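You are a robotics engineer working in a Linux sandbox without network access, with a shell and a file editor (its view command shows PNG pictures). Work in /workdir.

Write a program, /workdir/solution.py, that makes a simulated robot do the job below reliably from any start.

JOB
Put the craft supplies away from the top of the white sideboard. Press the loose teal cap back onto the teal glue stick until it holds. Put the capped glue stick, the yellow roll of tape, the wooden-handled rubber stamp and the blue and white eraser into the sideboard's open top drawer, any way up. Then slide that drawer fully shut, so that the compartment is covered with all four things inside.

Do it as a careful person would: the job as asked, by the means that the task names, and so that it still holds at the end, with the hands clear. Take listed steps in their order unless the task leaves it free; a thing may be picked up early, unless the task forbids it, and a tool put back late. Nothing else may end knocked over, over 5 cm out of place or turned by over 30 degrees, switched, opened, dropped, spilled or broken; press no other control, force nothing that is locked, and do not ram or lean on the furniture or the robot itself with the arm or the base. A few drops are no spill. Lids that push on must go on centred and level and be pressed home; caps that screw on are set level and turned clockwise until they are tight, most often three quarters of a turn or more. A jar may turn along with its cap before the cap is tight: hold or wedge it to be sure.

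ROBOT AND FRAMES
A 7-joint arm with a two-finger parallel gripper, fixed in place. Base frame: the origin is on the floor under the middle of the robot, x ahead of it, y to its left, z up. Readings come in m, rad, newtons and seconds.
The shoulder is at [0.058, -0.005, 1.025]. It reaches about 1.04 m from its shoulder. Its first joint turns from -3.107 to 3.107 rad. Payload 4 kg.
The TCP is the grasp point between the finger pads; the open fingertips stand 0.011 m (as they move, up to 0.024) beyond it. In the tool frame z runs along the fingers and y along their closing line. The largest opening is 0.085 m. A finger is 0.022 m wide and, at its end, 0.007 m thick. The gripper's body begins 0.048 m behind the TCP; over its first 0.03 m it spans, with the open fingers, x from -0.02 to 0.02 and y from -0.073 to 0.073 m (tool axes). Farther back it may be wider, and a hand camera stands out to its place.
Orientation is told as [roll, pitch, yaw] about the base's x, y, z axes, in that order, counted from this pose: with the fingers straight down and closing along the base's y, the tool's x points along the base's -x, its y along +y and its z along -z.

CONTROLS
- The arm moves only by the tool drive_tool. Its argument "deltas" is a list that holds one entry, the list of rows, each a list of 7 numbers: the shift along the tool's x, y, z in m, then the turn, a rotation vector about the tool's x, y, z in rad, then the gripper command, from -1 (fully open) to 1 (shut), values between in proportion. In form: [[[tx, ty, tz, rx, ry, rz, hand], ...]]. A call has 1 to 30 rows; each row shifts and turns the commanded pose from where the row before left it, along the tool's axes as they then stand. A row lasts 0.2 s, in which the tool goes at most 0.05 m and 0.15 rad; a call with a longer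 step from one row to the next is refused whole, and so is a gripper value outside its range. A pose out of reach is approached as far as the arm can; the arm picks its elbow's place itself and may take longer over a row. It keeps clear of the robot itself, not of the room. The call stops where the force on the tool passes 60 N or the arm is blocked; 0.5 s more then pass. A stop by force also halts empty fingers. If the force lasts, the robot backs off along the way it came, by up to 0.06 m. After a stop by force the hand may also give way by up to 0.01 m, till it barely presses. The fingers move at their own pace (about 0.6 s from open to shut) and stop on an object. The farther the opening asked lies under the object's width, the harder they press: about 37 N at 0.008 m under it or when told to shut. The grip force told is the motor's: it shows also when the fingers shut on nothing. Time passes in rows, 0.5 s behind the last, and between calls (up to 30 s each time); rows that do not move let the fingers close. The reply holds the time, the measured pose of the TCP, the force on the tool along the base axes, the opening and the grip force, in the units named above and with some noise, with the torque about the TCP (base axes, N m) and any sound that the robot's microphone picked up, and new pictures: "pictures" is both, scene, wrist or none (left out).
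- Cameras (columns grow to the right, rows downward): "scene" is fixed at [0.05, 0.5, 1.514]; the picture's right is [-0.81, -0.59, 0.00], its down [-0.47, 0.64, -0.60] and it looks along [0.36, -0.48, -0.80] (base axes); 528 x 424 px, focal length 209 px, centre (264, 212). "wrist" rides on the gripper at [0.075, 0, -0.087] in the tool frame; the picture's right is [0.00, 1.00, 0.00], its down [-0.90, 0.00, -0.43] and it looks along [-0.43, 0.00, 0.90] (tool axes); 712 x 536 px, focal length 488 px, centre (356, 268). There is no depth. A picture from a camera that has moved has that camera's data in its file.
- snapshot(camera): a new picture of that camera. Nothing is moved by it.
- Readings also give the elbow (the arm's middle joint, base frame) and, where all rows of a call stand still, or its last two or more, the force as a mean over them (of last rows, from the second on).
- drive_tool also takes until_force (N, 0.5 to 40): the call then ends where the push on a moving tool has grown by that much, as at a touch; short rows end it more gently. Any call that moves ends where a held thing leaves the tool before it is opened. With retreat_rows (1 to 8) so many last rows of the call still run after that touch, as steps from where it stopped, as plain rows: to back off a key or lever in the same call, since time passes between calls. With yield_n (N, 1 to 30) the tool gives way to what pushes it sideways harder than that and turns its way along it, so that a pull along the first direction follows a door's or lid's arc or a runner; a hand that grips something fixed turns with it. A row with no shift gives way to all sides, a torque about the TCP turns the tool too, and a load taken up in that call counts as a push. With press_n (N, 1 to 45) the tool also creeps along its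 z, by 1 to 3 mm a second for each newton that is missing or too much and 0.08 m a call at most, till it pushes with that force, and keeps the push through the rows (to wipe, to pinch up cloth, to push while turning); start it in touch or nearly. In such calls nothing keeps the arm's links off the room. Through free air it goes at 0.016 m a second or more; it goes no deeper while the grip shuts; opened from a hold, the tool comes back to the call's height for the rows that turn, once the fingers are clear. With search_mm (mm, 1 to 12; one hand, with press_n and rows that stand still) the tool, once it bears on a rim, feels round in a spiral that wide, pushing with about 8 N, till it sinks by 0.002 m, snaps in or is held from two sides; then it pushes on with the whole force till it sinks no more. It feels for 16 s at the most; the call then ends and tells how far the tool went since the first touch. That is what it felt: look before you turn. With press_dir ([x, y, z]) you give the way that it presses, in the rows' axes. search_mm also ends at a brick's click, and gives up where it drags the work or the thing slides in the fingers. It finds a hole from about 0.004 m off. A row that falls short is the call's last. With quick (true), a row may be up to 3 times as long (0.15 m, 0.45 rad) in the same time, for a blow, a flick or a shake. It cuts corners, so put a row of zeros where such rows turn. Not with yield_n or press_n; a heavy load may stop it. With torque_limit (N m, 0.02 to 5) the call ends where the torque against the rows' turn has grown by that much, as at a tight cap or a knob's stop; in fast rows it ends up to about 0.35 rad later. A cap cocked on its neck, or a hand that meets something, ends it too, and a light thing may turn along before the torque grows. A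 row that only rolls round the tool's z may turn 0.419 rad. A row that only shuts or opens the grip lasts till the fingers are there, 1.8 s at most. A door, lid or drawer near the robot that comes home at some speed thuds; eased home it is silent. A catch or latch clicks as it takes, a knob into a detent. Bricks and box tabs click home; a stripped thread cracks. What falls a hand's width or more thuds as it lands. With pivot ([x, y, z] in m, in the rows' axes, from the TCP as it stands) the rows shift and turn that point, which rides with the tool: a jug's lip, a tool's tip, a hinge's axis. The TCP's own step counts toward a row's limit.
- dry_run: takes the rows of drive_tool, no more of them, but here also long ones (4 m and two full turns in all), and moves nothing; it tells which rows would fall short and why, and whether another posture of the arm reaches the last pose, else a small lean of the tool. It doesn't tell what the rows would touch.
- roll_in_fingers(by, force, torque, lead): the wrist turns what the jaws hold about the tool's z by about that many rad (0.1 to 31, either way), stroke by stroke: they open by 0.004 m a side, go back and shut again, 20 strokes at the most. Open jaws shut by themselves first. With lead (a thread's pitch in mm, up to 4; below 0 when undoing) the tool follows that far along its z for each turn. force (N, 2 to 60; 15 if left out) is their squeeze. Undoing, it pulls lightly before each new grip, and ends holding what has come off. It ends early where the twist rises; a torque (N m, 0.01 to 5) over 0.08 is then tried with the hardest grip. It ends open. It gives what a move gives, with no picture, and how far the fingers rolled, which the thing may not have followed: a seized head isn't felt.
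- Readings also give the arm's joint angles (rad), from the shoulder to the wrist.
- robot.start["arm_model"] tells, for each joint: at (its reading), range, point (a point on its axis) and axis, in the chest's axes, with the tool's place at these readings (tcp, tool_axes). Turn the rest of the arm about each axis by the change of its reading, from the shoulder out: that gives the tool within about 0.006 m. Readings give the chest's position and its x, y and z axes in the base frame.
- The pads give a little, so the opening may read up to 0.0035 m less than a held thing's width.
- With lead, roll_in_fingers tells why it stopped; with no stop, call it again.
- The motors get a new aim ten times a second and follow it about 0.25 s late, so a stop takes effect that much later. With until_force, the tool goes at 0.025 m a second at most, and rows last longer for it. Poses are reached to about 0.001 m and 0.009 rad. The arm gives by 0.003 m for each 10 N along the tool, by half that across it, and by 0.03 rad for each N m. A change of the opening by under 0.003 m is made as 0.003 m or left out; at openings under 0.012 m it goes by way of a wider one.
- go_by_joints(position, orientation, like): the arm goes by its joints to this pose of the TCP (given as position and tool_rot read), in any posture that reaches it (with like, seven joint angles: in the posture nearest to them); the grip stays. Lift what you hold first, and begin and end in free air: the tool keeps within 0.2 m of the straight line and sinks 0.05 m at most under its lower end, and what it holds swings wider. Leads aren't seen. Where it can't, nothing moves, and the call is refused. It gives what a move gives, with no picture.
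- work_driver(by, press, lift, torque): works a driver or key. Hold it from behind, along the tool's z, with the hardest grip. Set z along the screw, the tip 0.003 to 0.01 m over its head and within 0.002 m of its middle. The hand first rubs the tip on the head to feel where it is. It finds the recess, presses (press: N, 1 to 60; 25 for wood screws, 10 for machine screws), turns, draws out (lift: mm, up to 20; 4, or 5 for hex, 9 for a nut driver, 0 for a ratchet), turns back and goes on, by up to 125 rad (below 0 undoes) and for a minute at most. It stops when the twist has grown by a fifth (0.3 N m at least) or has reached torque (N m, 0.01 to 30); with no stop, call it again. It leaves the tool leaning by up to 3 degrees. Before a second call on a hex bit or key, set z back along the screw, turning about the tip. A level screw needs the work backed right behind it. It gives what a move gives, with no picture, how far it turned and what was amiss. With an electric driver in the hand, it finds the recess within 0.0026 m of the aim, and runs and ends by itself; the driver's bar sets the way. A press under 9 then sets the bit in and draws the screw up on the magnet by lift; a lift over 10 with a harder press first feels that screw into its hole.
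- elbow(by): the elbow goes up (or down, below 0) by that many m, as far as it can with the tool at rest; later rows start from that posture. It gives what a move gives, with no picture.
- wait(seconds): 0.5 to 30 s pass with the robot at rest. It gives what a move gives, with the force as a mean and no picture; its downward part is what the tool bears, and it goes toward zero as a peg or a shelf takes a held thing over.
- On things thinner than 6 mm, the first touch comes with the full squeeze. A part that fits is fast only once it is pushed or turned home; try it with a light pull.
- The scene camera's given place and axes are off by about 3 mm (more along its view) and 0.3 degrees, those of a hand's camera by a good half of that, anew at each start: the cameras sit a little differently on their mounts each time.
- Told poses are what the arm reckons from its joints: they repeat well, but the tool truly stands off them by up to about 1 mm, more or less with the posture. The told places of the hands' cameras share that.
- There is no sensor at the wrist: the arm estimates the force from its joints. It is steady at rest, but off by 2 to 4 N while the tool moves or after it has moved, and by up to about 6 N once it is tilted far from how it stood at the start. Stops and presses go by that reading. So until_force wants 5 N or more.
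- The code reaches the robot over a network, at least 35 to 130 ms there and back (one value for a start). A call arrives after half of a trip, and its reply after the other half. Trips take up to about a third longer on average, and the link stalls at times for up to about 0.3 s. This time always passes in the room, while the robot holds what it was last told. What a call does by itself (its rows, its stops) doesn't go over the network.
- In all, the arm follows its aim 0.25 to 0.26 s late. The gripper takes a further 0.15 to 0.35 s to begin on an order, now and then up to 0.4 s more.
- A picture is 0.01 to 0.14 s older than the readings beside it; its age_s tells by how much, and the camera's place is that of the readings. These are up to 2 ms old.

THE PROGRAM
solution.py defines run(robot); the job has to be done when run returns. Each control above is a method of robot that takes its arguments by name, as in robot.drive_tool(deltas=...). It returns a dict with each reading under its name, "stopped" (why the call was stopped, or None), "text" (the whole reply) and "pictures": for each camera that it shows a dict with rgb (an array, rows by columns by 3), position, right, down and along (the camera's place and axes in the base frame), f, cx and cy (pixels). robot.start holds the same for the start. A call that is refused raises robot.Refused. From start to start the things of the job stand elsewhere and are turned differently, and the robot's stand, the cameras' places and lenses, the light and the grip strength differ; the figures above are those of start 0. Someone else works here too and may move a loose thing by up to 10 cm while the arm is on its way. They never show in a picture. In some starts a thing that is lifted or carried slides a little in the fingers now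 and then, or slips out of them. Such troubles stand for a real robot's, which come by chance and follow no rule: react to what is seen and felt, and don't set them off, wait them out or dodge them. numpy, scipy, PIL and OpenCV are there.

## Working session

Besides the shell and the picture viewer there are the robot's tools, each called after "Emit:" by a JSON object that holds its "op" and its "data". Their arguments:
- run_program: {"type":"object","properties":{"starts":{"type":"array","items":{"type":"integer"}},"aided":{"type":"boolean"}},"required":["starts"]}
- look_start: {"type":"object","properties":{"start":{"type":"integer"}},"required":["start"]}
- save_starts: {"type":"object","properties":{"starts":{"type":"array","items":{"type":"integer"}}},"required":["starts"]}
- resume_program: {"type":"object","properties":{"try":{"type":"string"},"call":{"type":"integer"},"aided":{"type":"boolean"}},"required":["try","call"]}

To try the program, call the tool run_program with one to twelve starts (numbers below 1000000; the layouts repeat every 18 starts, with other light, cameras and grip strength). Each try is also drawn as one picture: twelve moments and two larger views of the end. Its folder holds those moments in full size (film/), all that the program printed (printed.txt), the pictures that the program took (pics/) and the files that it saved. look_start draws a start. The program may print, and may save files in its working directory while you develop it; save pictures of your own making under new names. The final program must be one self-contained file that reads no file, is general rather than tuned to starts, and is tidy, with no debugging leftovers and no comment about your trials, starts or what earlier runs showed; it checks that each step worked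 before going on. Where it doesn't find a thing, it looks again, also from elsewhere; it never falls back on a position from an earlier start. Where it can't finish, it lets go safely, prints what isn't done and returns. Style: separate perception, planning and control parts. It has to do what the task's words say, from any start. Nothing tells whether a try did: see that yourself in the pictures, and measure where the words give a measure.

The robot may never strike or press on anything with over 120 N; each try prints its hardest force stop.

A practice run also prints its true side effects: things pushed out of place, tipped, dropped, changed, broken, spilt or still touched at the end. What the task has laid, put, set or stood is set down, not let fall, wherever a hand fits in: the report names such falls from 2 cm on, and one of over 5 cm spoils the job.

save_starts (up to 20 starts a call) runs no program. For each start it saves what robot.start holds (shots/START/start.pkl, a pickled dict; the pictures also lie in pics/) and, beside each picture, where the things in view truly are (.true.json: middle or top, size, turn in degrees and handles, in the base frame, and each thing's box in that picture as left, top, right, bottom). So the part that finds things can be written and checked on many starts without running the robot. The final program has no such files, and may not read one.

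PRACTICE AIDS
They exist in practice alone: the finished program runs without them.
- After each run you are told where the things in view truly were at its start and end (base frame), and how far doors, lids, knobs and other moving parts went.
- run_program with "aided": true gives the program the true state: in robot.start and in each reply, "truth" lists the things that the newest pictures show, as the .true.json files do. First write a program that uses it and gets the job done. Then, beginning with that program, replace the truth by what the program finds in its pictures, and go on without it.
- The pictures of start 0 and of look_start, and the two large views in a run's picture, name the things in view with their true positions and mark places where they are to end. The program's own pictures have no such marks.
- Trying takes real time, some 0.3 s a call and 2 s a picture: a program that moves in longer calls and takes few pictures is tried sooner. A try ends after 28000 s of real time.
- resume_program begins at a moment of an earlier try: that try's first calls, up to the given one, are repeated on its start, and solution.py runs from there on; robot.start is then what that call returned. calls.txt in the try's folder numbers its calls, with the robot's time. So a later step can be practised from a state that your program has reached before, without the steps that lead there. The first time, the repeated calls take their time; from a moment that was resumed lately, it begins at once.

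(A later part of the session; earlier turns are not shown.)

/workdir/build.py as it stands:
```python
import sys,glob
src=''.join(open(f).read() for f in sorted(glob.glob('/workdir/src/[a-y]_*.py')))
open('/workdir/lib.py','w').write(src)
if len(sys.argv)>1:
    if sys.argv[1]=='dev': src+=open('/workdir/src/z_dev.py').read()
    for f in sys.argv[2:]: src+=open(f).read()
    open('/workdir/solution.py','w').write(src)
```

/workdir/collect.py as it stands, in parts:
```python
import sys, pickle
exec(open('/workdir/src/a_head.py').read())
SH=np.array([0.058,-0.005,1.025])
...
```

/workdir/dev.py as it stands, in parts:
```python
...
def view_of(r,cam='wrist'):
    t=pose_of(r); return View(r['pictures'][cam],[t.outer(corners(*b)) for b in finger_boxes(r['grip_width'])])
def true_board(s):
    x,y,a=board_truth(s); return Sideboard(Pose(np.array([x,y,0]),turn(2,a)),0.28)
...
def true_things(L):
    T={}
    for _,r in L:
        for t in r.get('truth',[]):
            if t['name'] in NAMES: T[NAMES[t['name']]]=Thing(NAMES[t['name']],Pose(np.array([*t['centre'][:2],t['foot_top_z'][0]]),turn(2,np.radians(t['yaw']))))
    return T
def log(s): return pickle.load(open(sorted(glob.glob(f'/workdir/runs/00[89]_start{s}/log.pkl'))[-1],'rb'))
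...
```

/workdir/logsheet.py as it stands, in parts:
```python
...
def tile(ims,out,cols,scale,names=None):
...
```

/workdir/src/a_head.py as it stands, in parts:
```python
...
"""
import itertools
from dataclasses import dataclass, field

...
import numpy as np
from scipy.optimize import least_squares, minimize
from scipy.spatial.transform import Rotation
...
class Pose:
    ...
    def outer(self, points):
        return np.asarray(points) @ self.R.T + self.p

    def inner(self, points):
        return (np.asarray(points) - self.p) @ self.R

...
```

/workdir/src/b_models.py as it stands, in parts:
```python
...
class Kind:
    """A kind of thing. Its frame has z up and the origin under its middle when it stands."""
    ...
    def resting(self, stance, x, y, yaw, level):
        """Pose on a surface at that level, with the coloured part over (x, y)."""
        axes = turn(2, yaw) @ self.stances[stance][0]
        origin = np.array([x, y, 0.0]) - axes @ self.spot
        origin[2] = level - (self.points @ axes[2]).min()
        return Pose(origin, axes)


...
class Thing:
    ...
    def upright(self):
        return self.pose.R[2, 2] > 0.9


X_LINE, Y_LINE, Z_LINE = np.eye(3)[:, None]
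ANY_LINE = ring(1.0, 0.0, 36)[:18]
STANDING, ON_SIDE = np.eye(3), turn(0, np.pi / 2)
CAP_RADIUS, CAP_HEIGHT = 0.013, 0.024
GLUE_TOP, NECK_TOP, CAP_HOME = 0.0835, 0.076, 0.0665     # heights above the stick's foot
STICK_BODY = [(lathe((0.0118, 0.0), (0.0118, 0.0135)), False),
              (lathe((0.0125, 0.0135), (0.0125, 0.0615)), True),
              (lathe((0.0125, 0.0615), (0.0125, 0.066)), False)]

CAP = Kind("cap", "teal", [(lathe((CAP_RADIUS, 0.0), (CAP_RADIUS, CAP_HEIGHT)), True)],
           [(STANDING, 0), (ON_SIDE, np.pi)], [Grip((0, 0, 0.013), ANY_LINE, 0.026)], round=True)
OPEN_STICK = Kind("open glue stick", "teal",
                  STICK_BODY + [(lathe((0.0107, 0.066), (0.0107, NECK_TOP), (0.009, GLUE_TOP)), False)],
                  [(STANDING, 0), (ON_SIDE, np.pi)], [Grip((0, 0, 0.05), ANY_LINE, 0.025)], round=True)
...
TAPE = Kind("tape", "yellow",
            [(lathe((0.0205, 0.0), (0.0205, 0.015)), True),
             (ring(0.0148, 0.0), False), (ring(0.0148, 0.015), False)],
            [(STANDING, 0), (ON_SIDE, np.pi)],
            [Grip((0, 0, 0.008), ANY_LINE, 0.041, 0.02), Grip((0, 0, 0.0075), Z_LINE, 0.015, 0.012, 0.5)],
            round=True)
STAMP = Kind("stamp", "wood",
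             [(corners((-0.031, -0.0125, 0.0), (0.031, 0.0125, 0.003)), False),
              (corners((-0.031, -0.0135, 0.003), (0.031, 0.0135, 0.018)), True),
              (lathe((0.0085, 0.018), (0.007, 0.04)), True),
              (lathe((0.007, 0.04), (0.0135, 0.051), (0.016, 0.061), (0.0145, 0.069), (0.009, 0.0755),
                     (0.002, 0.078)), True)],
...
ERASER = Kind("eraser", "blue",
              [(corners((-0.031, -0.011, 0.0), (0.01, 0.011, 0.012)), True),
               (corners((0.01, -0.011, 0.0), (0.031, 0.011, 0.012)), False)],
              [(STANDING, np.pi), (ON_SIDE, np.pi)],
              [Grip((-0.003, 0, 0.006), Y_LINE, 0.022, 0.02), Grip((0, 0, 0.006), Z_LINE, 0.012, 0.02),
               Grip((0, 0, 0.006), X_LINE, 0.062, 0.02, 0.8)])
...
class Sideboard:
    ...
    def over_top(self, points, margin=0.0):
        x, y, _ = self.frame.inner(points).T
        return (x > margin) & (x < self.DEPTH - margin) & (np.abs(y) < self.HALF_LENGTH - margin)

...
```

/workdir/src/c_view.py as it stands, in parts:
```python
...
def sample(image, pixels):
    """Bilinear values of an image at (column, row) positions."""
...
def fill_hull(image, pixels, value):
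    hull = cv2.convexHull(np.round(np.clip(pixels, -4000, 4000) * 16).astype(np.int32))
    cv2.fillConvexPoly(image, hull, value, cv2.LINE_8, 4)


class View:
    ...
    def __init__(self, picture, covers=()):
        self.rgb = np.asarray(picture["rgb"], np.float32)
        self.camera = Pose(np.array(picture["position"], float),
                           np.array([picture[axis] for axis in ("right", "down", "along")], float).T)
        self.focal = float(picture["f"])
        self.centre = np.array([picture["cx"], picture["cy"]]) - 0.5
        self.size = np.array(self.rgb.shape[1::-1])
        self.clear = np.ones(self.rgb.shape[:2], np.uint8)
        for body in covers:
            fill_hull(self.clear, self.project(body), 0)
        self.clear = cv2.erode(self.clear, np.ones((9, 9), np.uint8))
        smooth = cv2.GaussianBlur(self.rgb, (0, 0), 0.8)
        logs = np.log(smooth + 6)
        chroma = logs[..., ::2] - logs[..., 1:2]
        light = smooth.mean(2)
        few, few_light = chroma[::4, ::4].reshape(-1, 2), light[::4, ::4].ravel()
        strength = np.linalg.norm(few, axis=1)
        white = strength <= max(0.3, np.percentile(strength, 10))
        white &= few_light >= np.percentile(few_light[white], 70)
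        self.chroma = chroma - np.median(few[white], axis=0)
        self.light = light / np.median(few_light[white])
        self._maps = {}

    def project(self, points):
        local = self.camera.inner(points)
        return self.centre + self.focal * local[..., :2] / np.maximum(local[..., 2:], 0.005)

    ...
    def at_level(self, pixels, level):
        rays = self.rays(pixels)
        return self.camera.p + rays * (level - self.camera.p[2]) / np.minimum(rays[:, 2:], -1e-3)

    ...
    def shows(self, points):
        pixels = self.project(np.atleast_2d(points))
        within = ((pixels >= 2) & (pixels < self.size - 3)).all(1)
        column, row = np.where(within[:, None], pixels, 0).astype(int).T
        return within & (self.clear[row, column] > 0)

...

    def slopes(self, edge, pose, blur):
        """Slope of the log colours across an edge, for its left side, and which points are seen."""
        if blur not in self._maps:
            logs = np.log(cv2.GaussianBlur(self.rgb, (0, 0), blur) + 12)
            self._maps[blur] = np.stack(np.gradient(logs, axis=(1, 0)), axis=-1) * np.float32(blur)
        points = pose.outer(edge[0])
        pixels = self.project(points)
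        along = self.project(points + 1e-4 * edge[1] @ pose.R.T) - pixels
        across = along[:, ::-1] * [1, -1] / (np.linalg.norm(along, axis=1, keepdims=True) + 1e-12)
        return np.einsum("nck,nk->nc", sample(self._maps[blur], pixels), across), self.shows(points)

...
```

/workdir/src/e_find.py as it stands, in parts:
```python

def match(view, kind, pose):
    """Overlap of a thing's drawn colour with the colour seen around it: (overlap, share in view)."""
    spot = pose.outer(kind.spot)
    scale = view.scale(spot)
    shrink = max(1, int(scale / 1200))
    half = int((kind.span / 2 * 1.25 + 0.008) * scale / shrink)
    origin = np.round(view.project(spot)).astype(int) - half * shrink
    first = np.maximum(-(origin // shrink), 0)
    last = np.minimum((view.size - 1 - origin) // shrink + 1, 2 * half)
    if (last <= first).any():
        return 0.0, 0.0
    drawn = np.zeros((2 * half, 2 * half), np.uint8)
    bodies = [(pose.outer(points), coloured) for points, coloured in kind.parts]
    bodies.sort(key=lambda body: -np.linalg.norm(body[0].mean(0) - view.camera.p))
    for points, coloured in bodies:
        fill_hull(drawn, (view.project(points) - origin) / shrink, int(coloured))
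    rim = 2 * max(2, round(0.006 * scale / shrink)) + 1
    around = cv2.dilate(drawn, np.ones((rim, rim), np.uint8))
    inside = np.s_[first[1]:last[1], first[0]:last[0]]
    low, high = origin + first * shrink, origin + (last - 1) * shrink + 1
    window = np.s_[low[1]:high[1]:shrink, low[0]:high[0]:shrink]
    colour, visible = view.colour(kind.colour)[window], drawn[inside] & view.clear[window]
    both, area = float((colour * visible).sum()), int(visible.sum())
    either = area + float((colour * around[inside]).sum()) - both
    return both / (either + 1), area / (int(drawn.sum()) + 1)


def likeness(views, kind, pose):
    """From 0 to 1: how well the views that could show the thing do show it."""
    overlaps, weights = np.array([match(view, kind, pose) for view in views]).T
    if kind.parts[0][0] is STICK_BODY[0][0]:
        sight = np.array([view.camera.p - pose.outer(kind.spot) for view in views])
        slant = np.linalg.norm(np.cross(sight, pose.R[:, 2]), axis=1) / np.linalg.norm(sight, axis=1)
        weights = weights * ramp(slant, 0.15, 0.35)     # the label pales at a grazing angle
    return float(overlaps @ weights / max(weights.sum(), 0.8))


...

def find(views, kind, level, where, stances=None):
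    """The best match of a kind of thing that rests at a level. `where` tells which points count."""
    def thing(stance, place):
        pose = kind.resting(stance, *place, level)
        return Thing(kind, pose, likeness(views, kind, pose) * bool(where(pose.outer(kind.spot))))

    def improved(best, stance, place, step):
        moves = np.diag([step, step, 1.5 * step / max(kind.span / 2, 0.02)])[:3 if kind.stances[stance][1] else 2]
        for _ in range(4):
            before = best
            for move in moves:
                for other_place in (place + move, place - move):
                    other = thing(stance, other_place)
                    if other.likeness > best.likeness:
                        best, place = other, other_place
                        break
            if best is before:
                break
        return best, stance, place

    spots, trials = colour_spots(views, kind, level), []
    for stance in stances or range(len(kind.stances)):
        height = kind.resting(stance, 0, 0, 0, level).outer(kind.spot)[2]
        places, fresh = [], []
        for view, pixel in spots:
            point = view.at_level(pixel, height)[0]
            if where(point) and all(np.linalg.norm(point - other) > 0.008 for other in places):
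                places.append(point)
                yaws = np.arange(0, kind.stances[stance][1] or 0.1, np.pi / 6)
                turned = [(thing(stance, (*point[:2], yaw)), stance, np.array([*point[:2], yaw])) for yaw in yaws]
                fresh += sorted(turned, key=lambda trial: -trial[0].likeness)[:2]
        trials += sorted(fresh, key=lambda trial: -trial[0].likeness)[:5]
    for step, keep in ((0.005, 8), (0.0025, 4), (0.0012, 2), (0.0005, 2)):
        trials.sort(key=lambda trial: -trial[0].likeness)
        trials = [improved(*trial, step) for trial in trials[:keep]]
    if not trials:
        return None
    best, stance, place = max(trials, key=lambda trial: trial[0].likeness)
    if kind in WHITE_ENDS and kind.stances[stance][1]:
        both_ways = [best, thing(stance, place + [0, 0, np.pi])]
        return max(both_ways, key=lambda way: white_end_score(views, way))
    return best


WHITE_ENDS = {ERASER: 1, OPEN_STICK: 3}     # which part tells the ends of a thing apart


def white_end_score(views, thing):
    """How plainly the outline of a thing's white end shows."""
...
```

View /workdir/v/a.png

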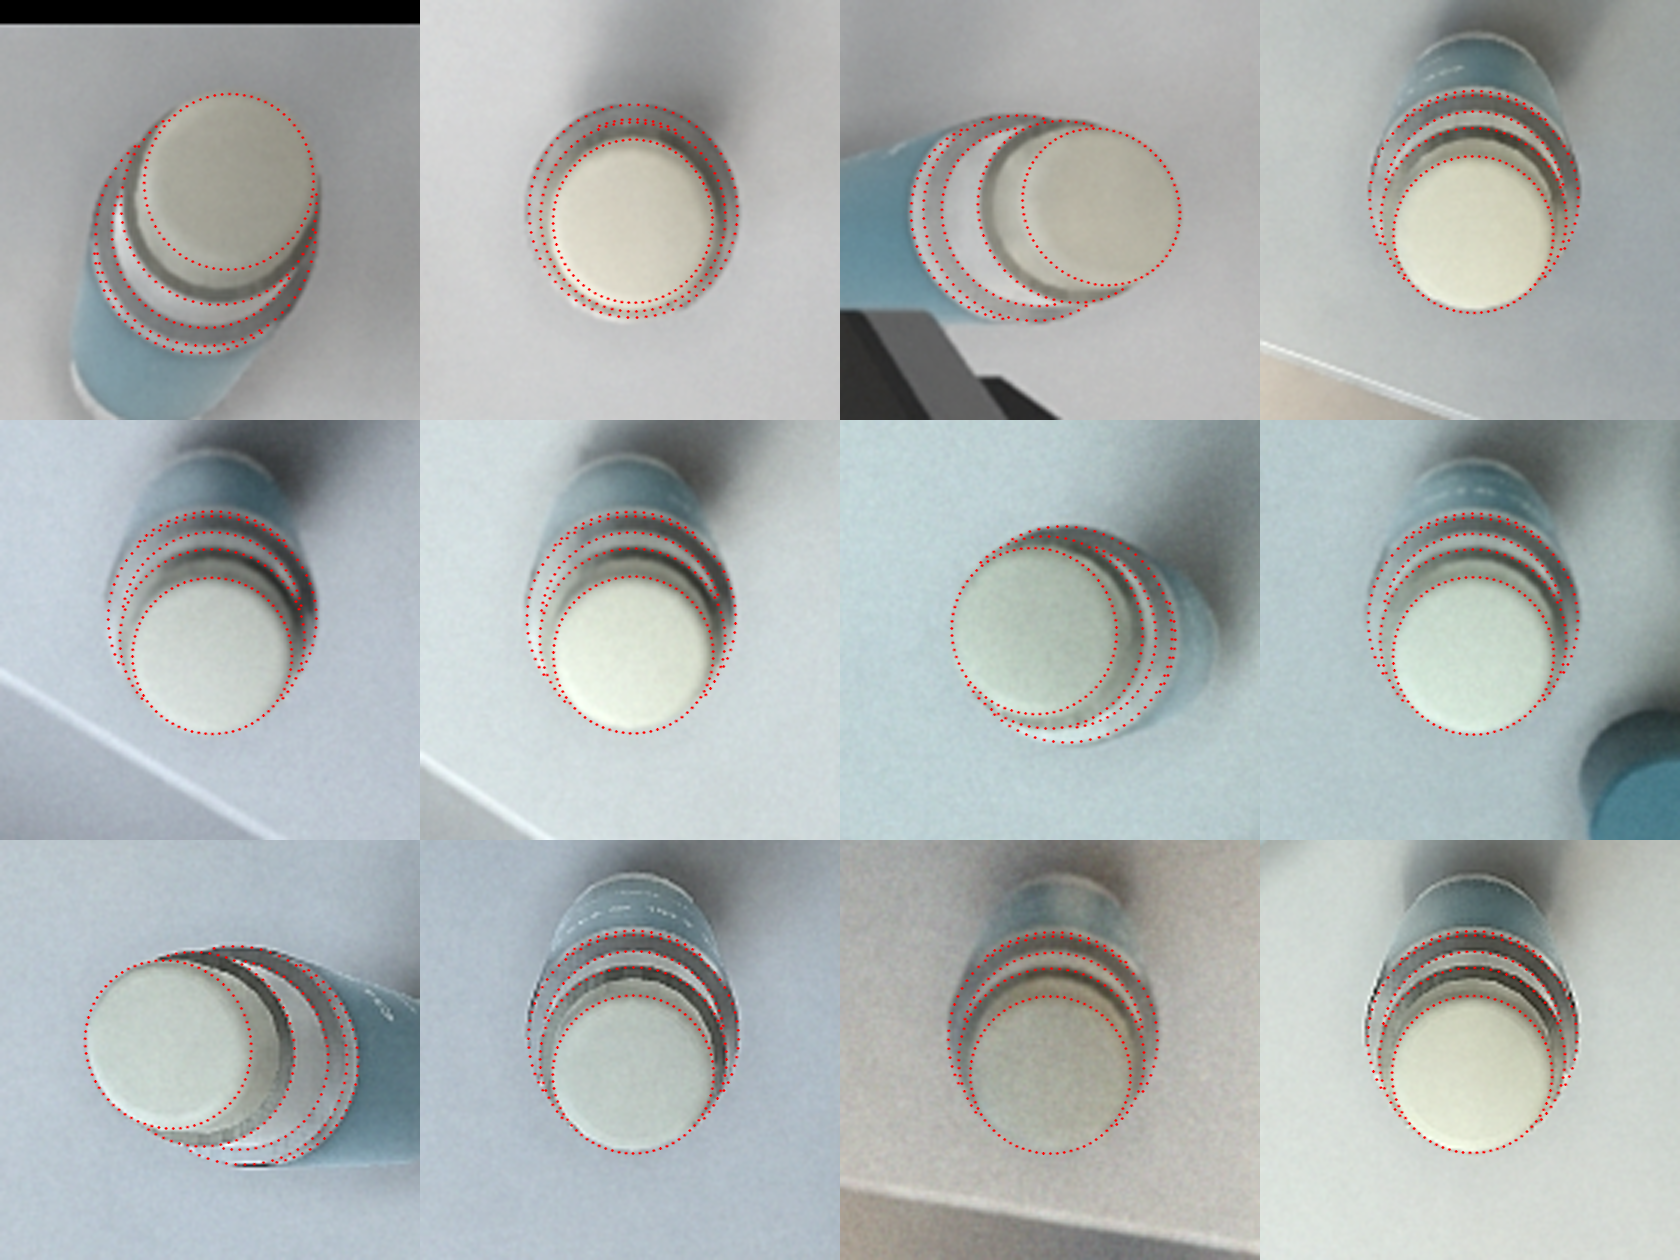

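```bash
cd /workdir && grep -n "dry" -A6 explib.py | head -30; cat runs/008_start6/printed.txt | head; python - <<'E'
s=open('src/e_find.py').read()
s=s.replace('''def find(views, kind, level, where, stances=None):
    """The best match of a kind of thing that rests at a level. `where` tells which points count."""
    def thing(stance, place):
        pose = kind.resting(stance, *place, level)
        return Thing(kind, pose, likeness(views, kind, pose) * bool(where(pose.outer(kind.spot))))
''','''def find(views, kind, level, where, others=()):
    """The best match of a kind of thing that rests at a level, or None. `where` tells which
    points count; what the other things hide or explain is left out."""
    views = [view.without([other for other in others if other.kind.colour == kind.colour]) for view in views]

    def thing(stance, place):
        pose = kind.resting(stance, *place, level)
        prior = bool(where(pose.outer(kind.spot))) * (0.92 if stance else 1.0)
        return Thing(kind, pose, prior * likeness(views, kind, pose))
''')
s=s.replace("for stance in stances or range(len(kind.stances)):","for stance in range(len(kind.stances)):")
s=s.replace('''    best, stance, place = max(trials, key=lambda trial: trial[0].likeness)
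''','''    best, stance, place = max(trials, key=lambda trial: trial[0].likeness)
    if best.likeness < LIKE_ENOUGH:
        return None
''')
s=s.replace('''def match(view''','''LIKE_ENOUGH = 0.48
WHITE_ENDS = {ERASER: 1, OPEN_STICK: 3}     # the part that tells a thing's two ends apart


def match(view''',1)
s=s.replace('''WHITE_ENDS = {ERASER: 1, OPEN_STICK: 3}     # which part tells the ends of a thing apart


''','')
s=s.replace("if kind.parts[0][0] is STICK_BODY[0][0]:","if kind is OPEN_STICK:")
s+='''

def find_cap_and_stick(views, level, where):
    """Both are teal, so each is sought apart from the other, in the order that explains more."""
    def pair(first, second):
        one = find(views, first, level, where)
        return [thing for thing in (one, one and find(views, second, level, where, [one])) if thing]

    return max(pair(CAP, OPEN_STICK), pair(OPEN_STICK, CAP), key=lambda things: sum(t.likeness for t in things))


class Clutter:
    """Whatever else stands on a plain surface: the cells that no view sees the surface through."""
    CELL = 0.01

    def __init__(self, views, board, low, high, things):
        self.frame, self.low, self.high = board.frame, np.array(low), np.array(high)
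        shape = np.ceil((self.high - self.low) / self.CELL).astype(int)
        cells = self.frame.outer(self.low + (np.indices(shape).reshape(3, -1).T + 0.5) * self.CELL)
        free, looks = np.zeros(len(cells), bool), np.zeros(len(cells), int)
        for view in views:
            view = view.without(things, 0.006)
            pixels = view.project(cells)
            behind = self.frame.inner(view.at_level(pixels, low[2]))
            useful = view.shows(cells) & ((behind > self.low) & (behind < self.high))[:, :2].all(1)
            if low[2] < board.TOP:
                useful &= ~board.over_top(view.at_level(pixels, board.TOP), -0.01)
            free |= useful & (sample(view.busy(), pixels) < 0.5)
            looks += useful
        tall = cells[:, 2] > low[2] + 0.045
        self.filled = (~free & (looks > tall)).reshape(shape)
        for thing in things:
            self.filled &= (thing.distance(cells) > 0.008).reshape(shape)
        self.gap = (distance_transform_edt(~self.filled) - 0.5) * self.CELL if self.filled.any() else np.ones(shape)

    def distance(self, points):
        local = self.frame.inner(points)
        within = np.clip(local, self.low + self.CELL / 2, self.high - self.CELL / 2)
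        gap = map_coordinates(self.gap, ((within - self.low) / self.CELL - 0.5).T, order=1, mode="nearest")
        return np.hypot(np.maximum(gap, 0), np.linalg.norm(local - within, axis=1)) + np.minimum(gap, 0)
'''
open('src/e_find.py','w').write(s)
s=open('src/c_view.py').read()
s=s.replace('''    def project(self, points):''','''    def without(self, things, margin=0.002):
        """The same view with these things blanked to plain white."""
        if not things:
            return self
        other = copy.copy(self)
        other.blank, other._maps = self.blank.copy(), {}
        for thing in things:
            for points, _ in thing.kind.parts:
                grown = thing.pose.outer(points)[:, None] + margin * np.vstack([np.eye(3), -np.eye(3)])
                fill_hull(other.blank, self.project(grown.reshape(-1, 3)), 1)
        other.chroma = self.chroma * (1 - other.blank[..., None])
        return other

    def project(self, points):''')
s=s.replace('''        self._maps = {}

    def without''','''        self.blank = np.zeros_like(self.clear)
        self._maps = {}

    def without''')
s=s.replace('''    def slopes(self''','''    def busy(self):
        """1 where the picture has colour or sharp detail, 0 where it shows a plain white surface."""
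        logs = np.log(cv2.GaussianBlur(self.light, (0, 0), 1.0) + 0.15)
        detail = np.abs(cv2.GaussianBlur(logs, (0, 0), 0.7) - cv2.GaussianBlur(logs, (0, 0), 3.0)) > 0.035
        coloured = np.linalg.norm(cv2.blur(self.chroma, (5, 5)), axis=2) > 0.24
        busy = ((detail | coloured) & (self.blank == 0)).astype(np.uint8)
        return cv2.dilate(cv2.morphologyEx(busy, cv2.MORPH_CLOSE, np.ones((15, 15), np.uint8)), np.ones((7, 7), np.uint8))

    def slopes(self''')
open('src/c_view.py','w').write(s)
s=open('src/a_head.py').read()
s=s.replace("import itertools\nfrom dataclasses import dataclass, field","import copy\nimport itertools\nfrom dataclasses import dataclass")
s=s.replace("from scipy.optimize import least_squares, minimize","from scipy.ndimage import distance_transform_edt, map_coordinates\nfrom scipy.optimize import minimize")
s+='''

def box_distance(points, low, high):
    """Signed distance from points to a box."""
    beyond = np.maximum(np.subtract(low, points), np.subtract(points, high))
    return np.linalg.norm(np.maximum(beyond, 0), axis=-1) + np.minimum(beyond.max(-1), 0)
'''
open('src/a_head.py','w').write(s)
s=open('src/b_models.py').read()
s=s.replace('''        return self.pose.R[2, 2] > 0.9
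''','''        return self.pose.R[2, 2] > 0.9

    def distance(self, points):
        local = self.pose.inner(points)
        if self.kind.round:
            local = np.c_[np.hypot(*local[:, :2].T), np.zeros(len(local)), local[:, 2]]
            return box_distance(local, self.kind.low, self.kind.high)
        return np.min([box_distance(local, part.min(0), part.max(0)) for part, _ in self.kind.parts], axis=0)
''')
s=s.replace('''CAP = Kind(''','''STICK_RIMS = [(0.0125, 0.0615), (0.0125, 0.0655), (0.0107, 0.066), (0.0106, 0.0757), (0.0088, 0.0825)]
CAP_RIMS = [(CAP_RADIUS, 0.0), (CAP_RADIUS, CAP_HEIGHT)]

CAP = Kind(''',1)
open('src/b_models.py','w').write(s)
E
python build.py; cat > t6.py <<'E'
from dev import *
ims=[]
for s in map(int,sys.argv[1:]):
    L=log(s); B=true_board(s); T=true_things(L); V=[view_of(r) for t,r in L[3:7]]
    w=lambda p:B.over_top(p,-.02)
    t0=time.time(); F=find_cap_and_stick(V,.8,w)+[find(V,k,.8,w) for k in (TAPE,STAMP,ERASER)]
    print(s,[(f.kind.name,round(f.likeness,2),f.upright,round(np.linalg.norm((f.middle-T[f.kind].middle)[:2])*1e3,1)) for f in F if f],round(time.time()-t0,1))
    C=Clutter(V,B,(0.012,-.745,.8),(.44,.745,1.05),F); D=Clutter(V,B,(B.panel+.03,-.2,B.FLOOR),(0,.2,B.FLOOR+.05),[])
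    im=np.zeros((72,150,3))
    for c,x0,y0 in ((C,27,0),(D,3,55)):
        h=(c.filled*(np.arange(c.filled.shape[2])+1)).max(2)
        col=np.where(h[...,None]==0,60,np.where(h[...,None]<=3,[0,200,0],np.where(h[...,None]<=5,[200,200,0],np.where(h[...,None]<=10,[255,120,0],[255,0,0]))))
        im[x0:x0+h.shape[0],y0:y0+h.shape[1]]=col
    for f in F:
        q=B.frame.inner(f.middle); im[int((q[0]-.012)*100)+27,int((q[1]+.745)*100)]=255
    ims.append(cv2.resize(im[::-1,::-1].astype(np.uint8),None,fx=4,fy=4,interpolation=cv2.INTER_NEAREST))
tile(ims,'v/a.png',3,1)
E
python t6.py 0 1 3 4 5 6 7 8 9
```

```text
spin stopped in row 8: the arm was blocked (arm near the robot's body); the commanded pose is now the measured one 0.0004 [1.536, 0.194, -0.351, 1.41, 0.065, 1.552, 0.923] [0.069, 0.0789, 1.438]
spin stopped in row 4: the arm was blocked (arm near the robot's body); the commanded pose is now the measured one 0.0005 [1.541, 0.194, -0.344, 1.41, 0.063, 1.552, 0.826] [0.0681, 0.0789, 1.438]
drawer stopped in row 2: the arm was blocked (arm near the robot's body); the commanded pose is now the measured one 0.1755 [1.522, 0.194, -0.339, 1.408, 0.051, 1.536, 0.815] [0.0701, 0.0791, 1.4379]
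top None 0.0272 [1.714, 0.358, 0.279, 1.473, 0.119, 0.705, -0.349] [0.044, 0.1479, 1.418]
top None 0.0014 [1.506, 0.154, 0.382, 1.792, 0.159, 0.522, -0.326] [0.07, 0.0669, 1.4401]
top None 0.0015 [1.068, 0.087, 0.438, 1.873, -0.223, 0.497, 0.265] [0.0839, 0.032, 1.444]
glue stick cap None 0.0019 [1.154, 0.675, 0.353, 1.365, -0.33, 0.803, 0.243] [0.1718, 0.2399, 1.3519]
glue stick None 0.002 [1.227, 0.803, 0.351, 1.112, -0.337, 0.927, 0.202] [0.1681, 0.2841, 1.316]
washi tape roll None 0.002 [1.236, 0.846, 0.284, 1.131, -0.38, 0.607, 0.25] [0.1691, 0.2971, 1.302]
rubber stamp None 0.0024 [0.932, 0.85, 0.403, 1.026, -0.384, 0.977, 0.222] [0.2539, 0.2519, 1.3011]
0 [('cap', 0.81, np.True_, np.float64(0.2)), ('open glue stick', 0.73, np.True_, np.float64(1.8)), ('tape', 0.73, np.True_, np.float64(1.3)), ('stamp', 0.89, np.True_, np.float64(1.4)), ('eraser', 0.68, np.True_, np.float64(1.2))] 1.0
1 [('cap', 0.83, np.True_, np.float64(1.5)), ('open glue stick', 0.72, np.True_, np.float64(0.9)), ('tape', 0.79, np.True_, np.float64(1.4)), ('stamp', 0.83, np.True_, np.float64(1.1)), ('eraser', 0.71, np.True_, np.float64(1.0))] 1.0
3 [('cap', 0.8, np.True_, np.float64(1.2)), ('open glue stick', 0.66, np.True_, np.float64(1.0)), ('tape', 0.73, np.True_, np.float64(0.1)), ('stamp', 0.81, np.True_, np.float64(0.6)), ('eraser', 0.68, np.True_, np.float64(1.8))] 1.0
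4 [('cap', 0.82, np.True_, np.float64(1.7)), ('open glue stick', 0.66, np.True_, np.float64(1.4)), ('tape', 0.78, np.True_, np.float64(2.4)), ('stamp', 0.85, np.True_, np.float64(1.9)), ('eraser', 0.72, np.True_, np.float64(0.6))] 1.0
5 [('open glue stick', 0.72, np.True_, np.float64(3.1)), ('cap', 0.81, np.True_, np.float64(2.0)), ('tape', 0.63, np.True_, np.float64(3.1)), ('stamp', 0.83, np.True_, np.float64(1.8)), ('eraser', 0.69, np.True_, np.float64(2.5))] 1.0
6 [('cap', 0.84, np.True_, np.float64(2.1)), ('open glue stick', 0.77, np.True_, np.float64(3.3)), ('tape', 0.8, np.True_, np.float64(2.9)), ('stamp', 0.84, np.True_, np.float64(2.5)), ('eraser', 0.71, np.True_, np.float64(1.5))] 1.0
7 [('cap', 0.82, np.True_, np.float64(3.0)), ('open glue stick', 0.64, np.True_, np.float64(4.4)), ('tape', 0.76, np.True_, np.float64(3.2)), ('stamp', 0.79, np.True_, np.float64(1.7)), ('eraser', 0.65, np.True_, np.float64(3.6))] 0.9
8 [('cap', 0.83, np.True_, np.float64(1.0)), ('open glue stick', 0.61, np.True_, np.float64(1.5)), ('tape', 0.8, np.True_, np.float64(0.9)), ('stamp', 0.87, np.True_, np.float64(0.9)), ('eraser', 0.82, np.True_, np.float64(1.0))] 1.0
9 [('cap', 0.82, np.True_, np.float64(3.1)), ('open glue stick', 0.59, np.True_, np.float64(2.9)), ('tape', 0.67, np.True_, np.float64(3.0)), ('stamp', 0.87, np.True_, np.float64(3.1)), ('eraser', 0.65, np.True_, np.float64(3.7))] 0.9
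```

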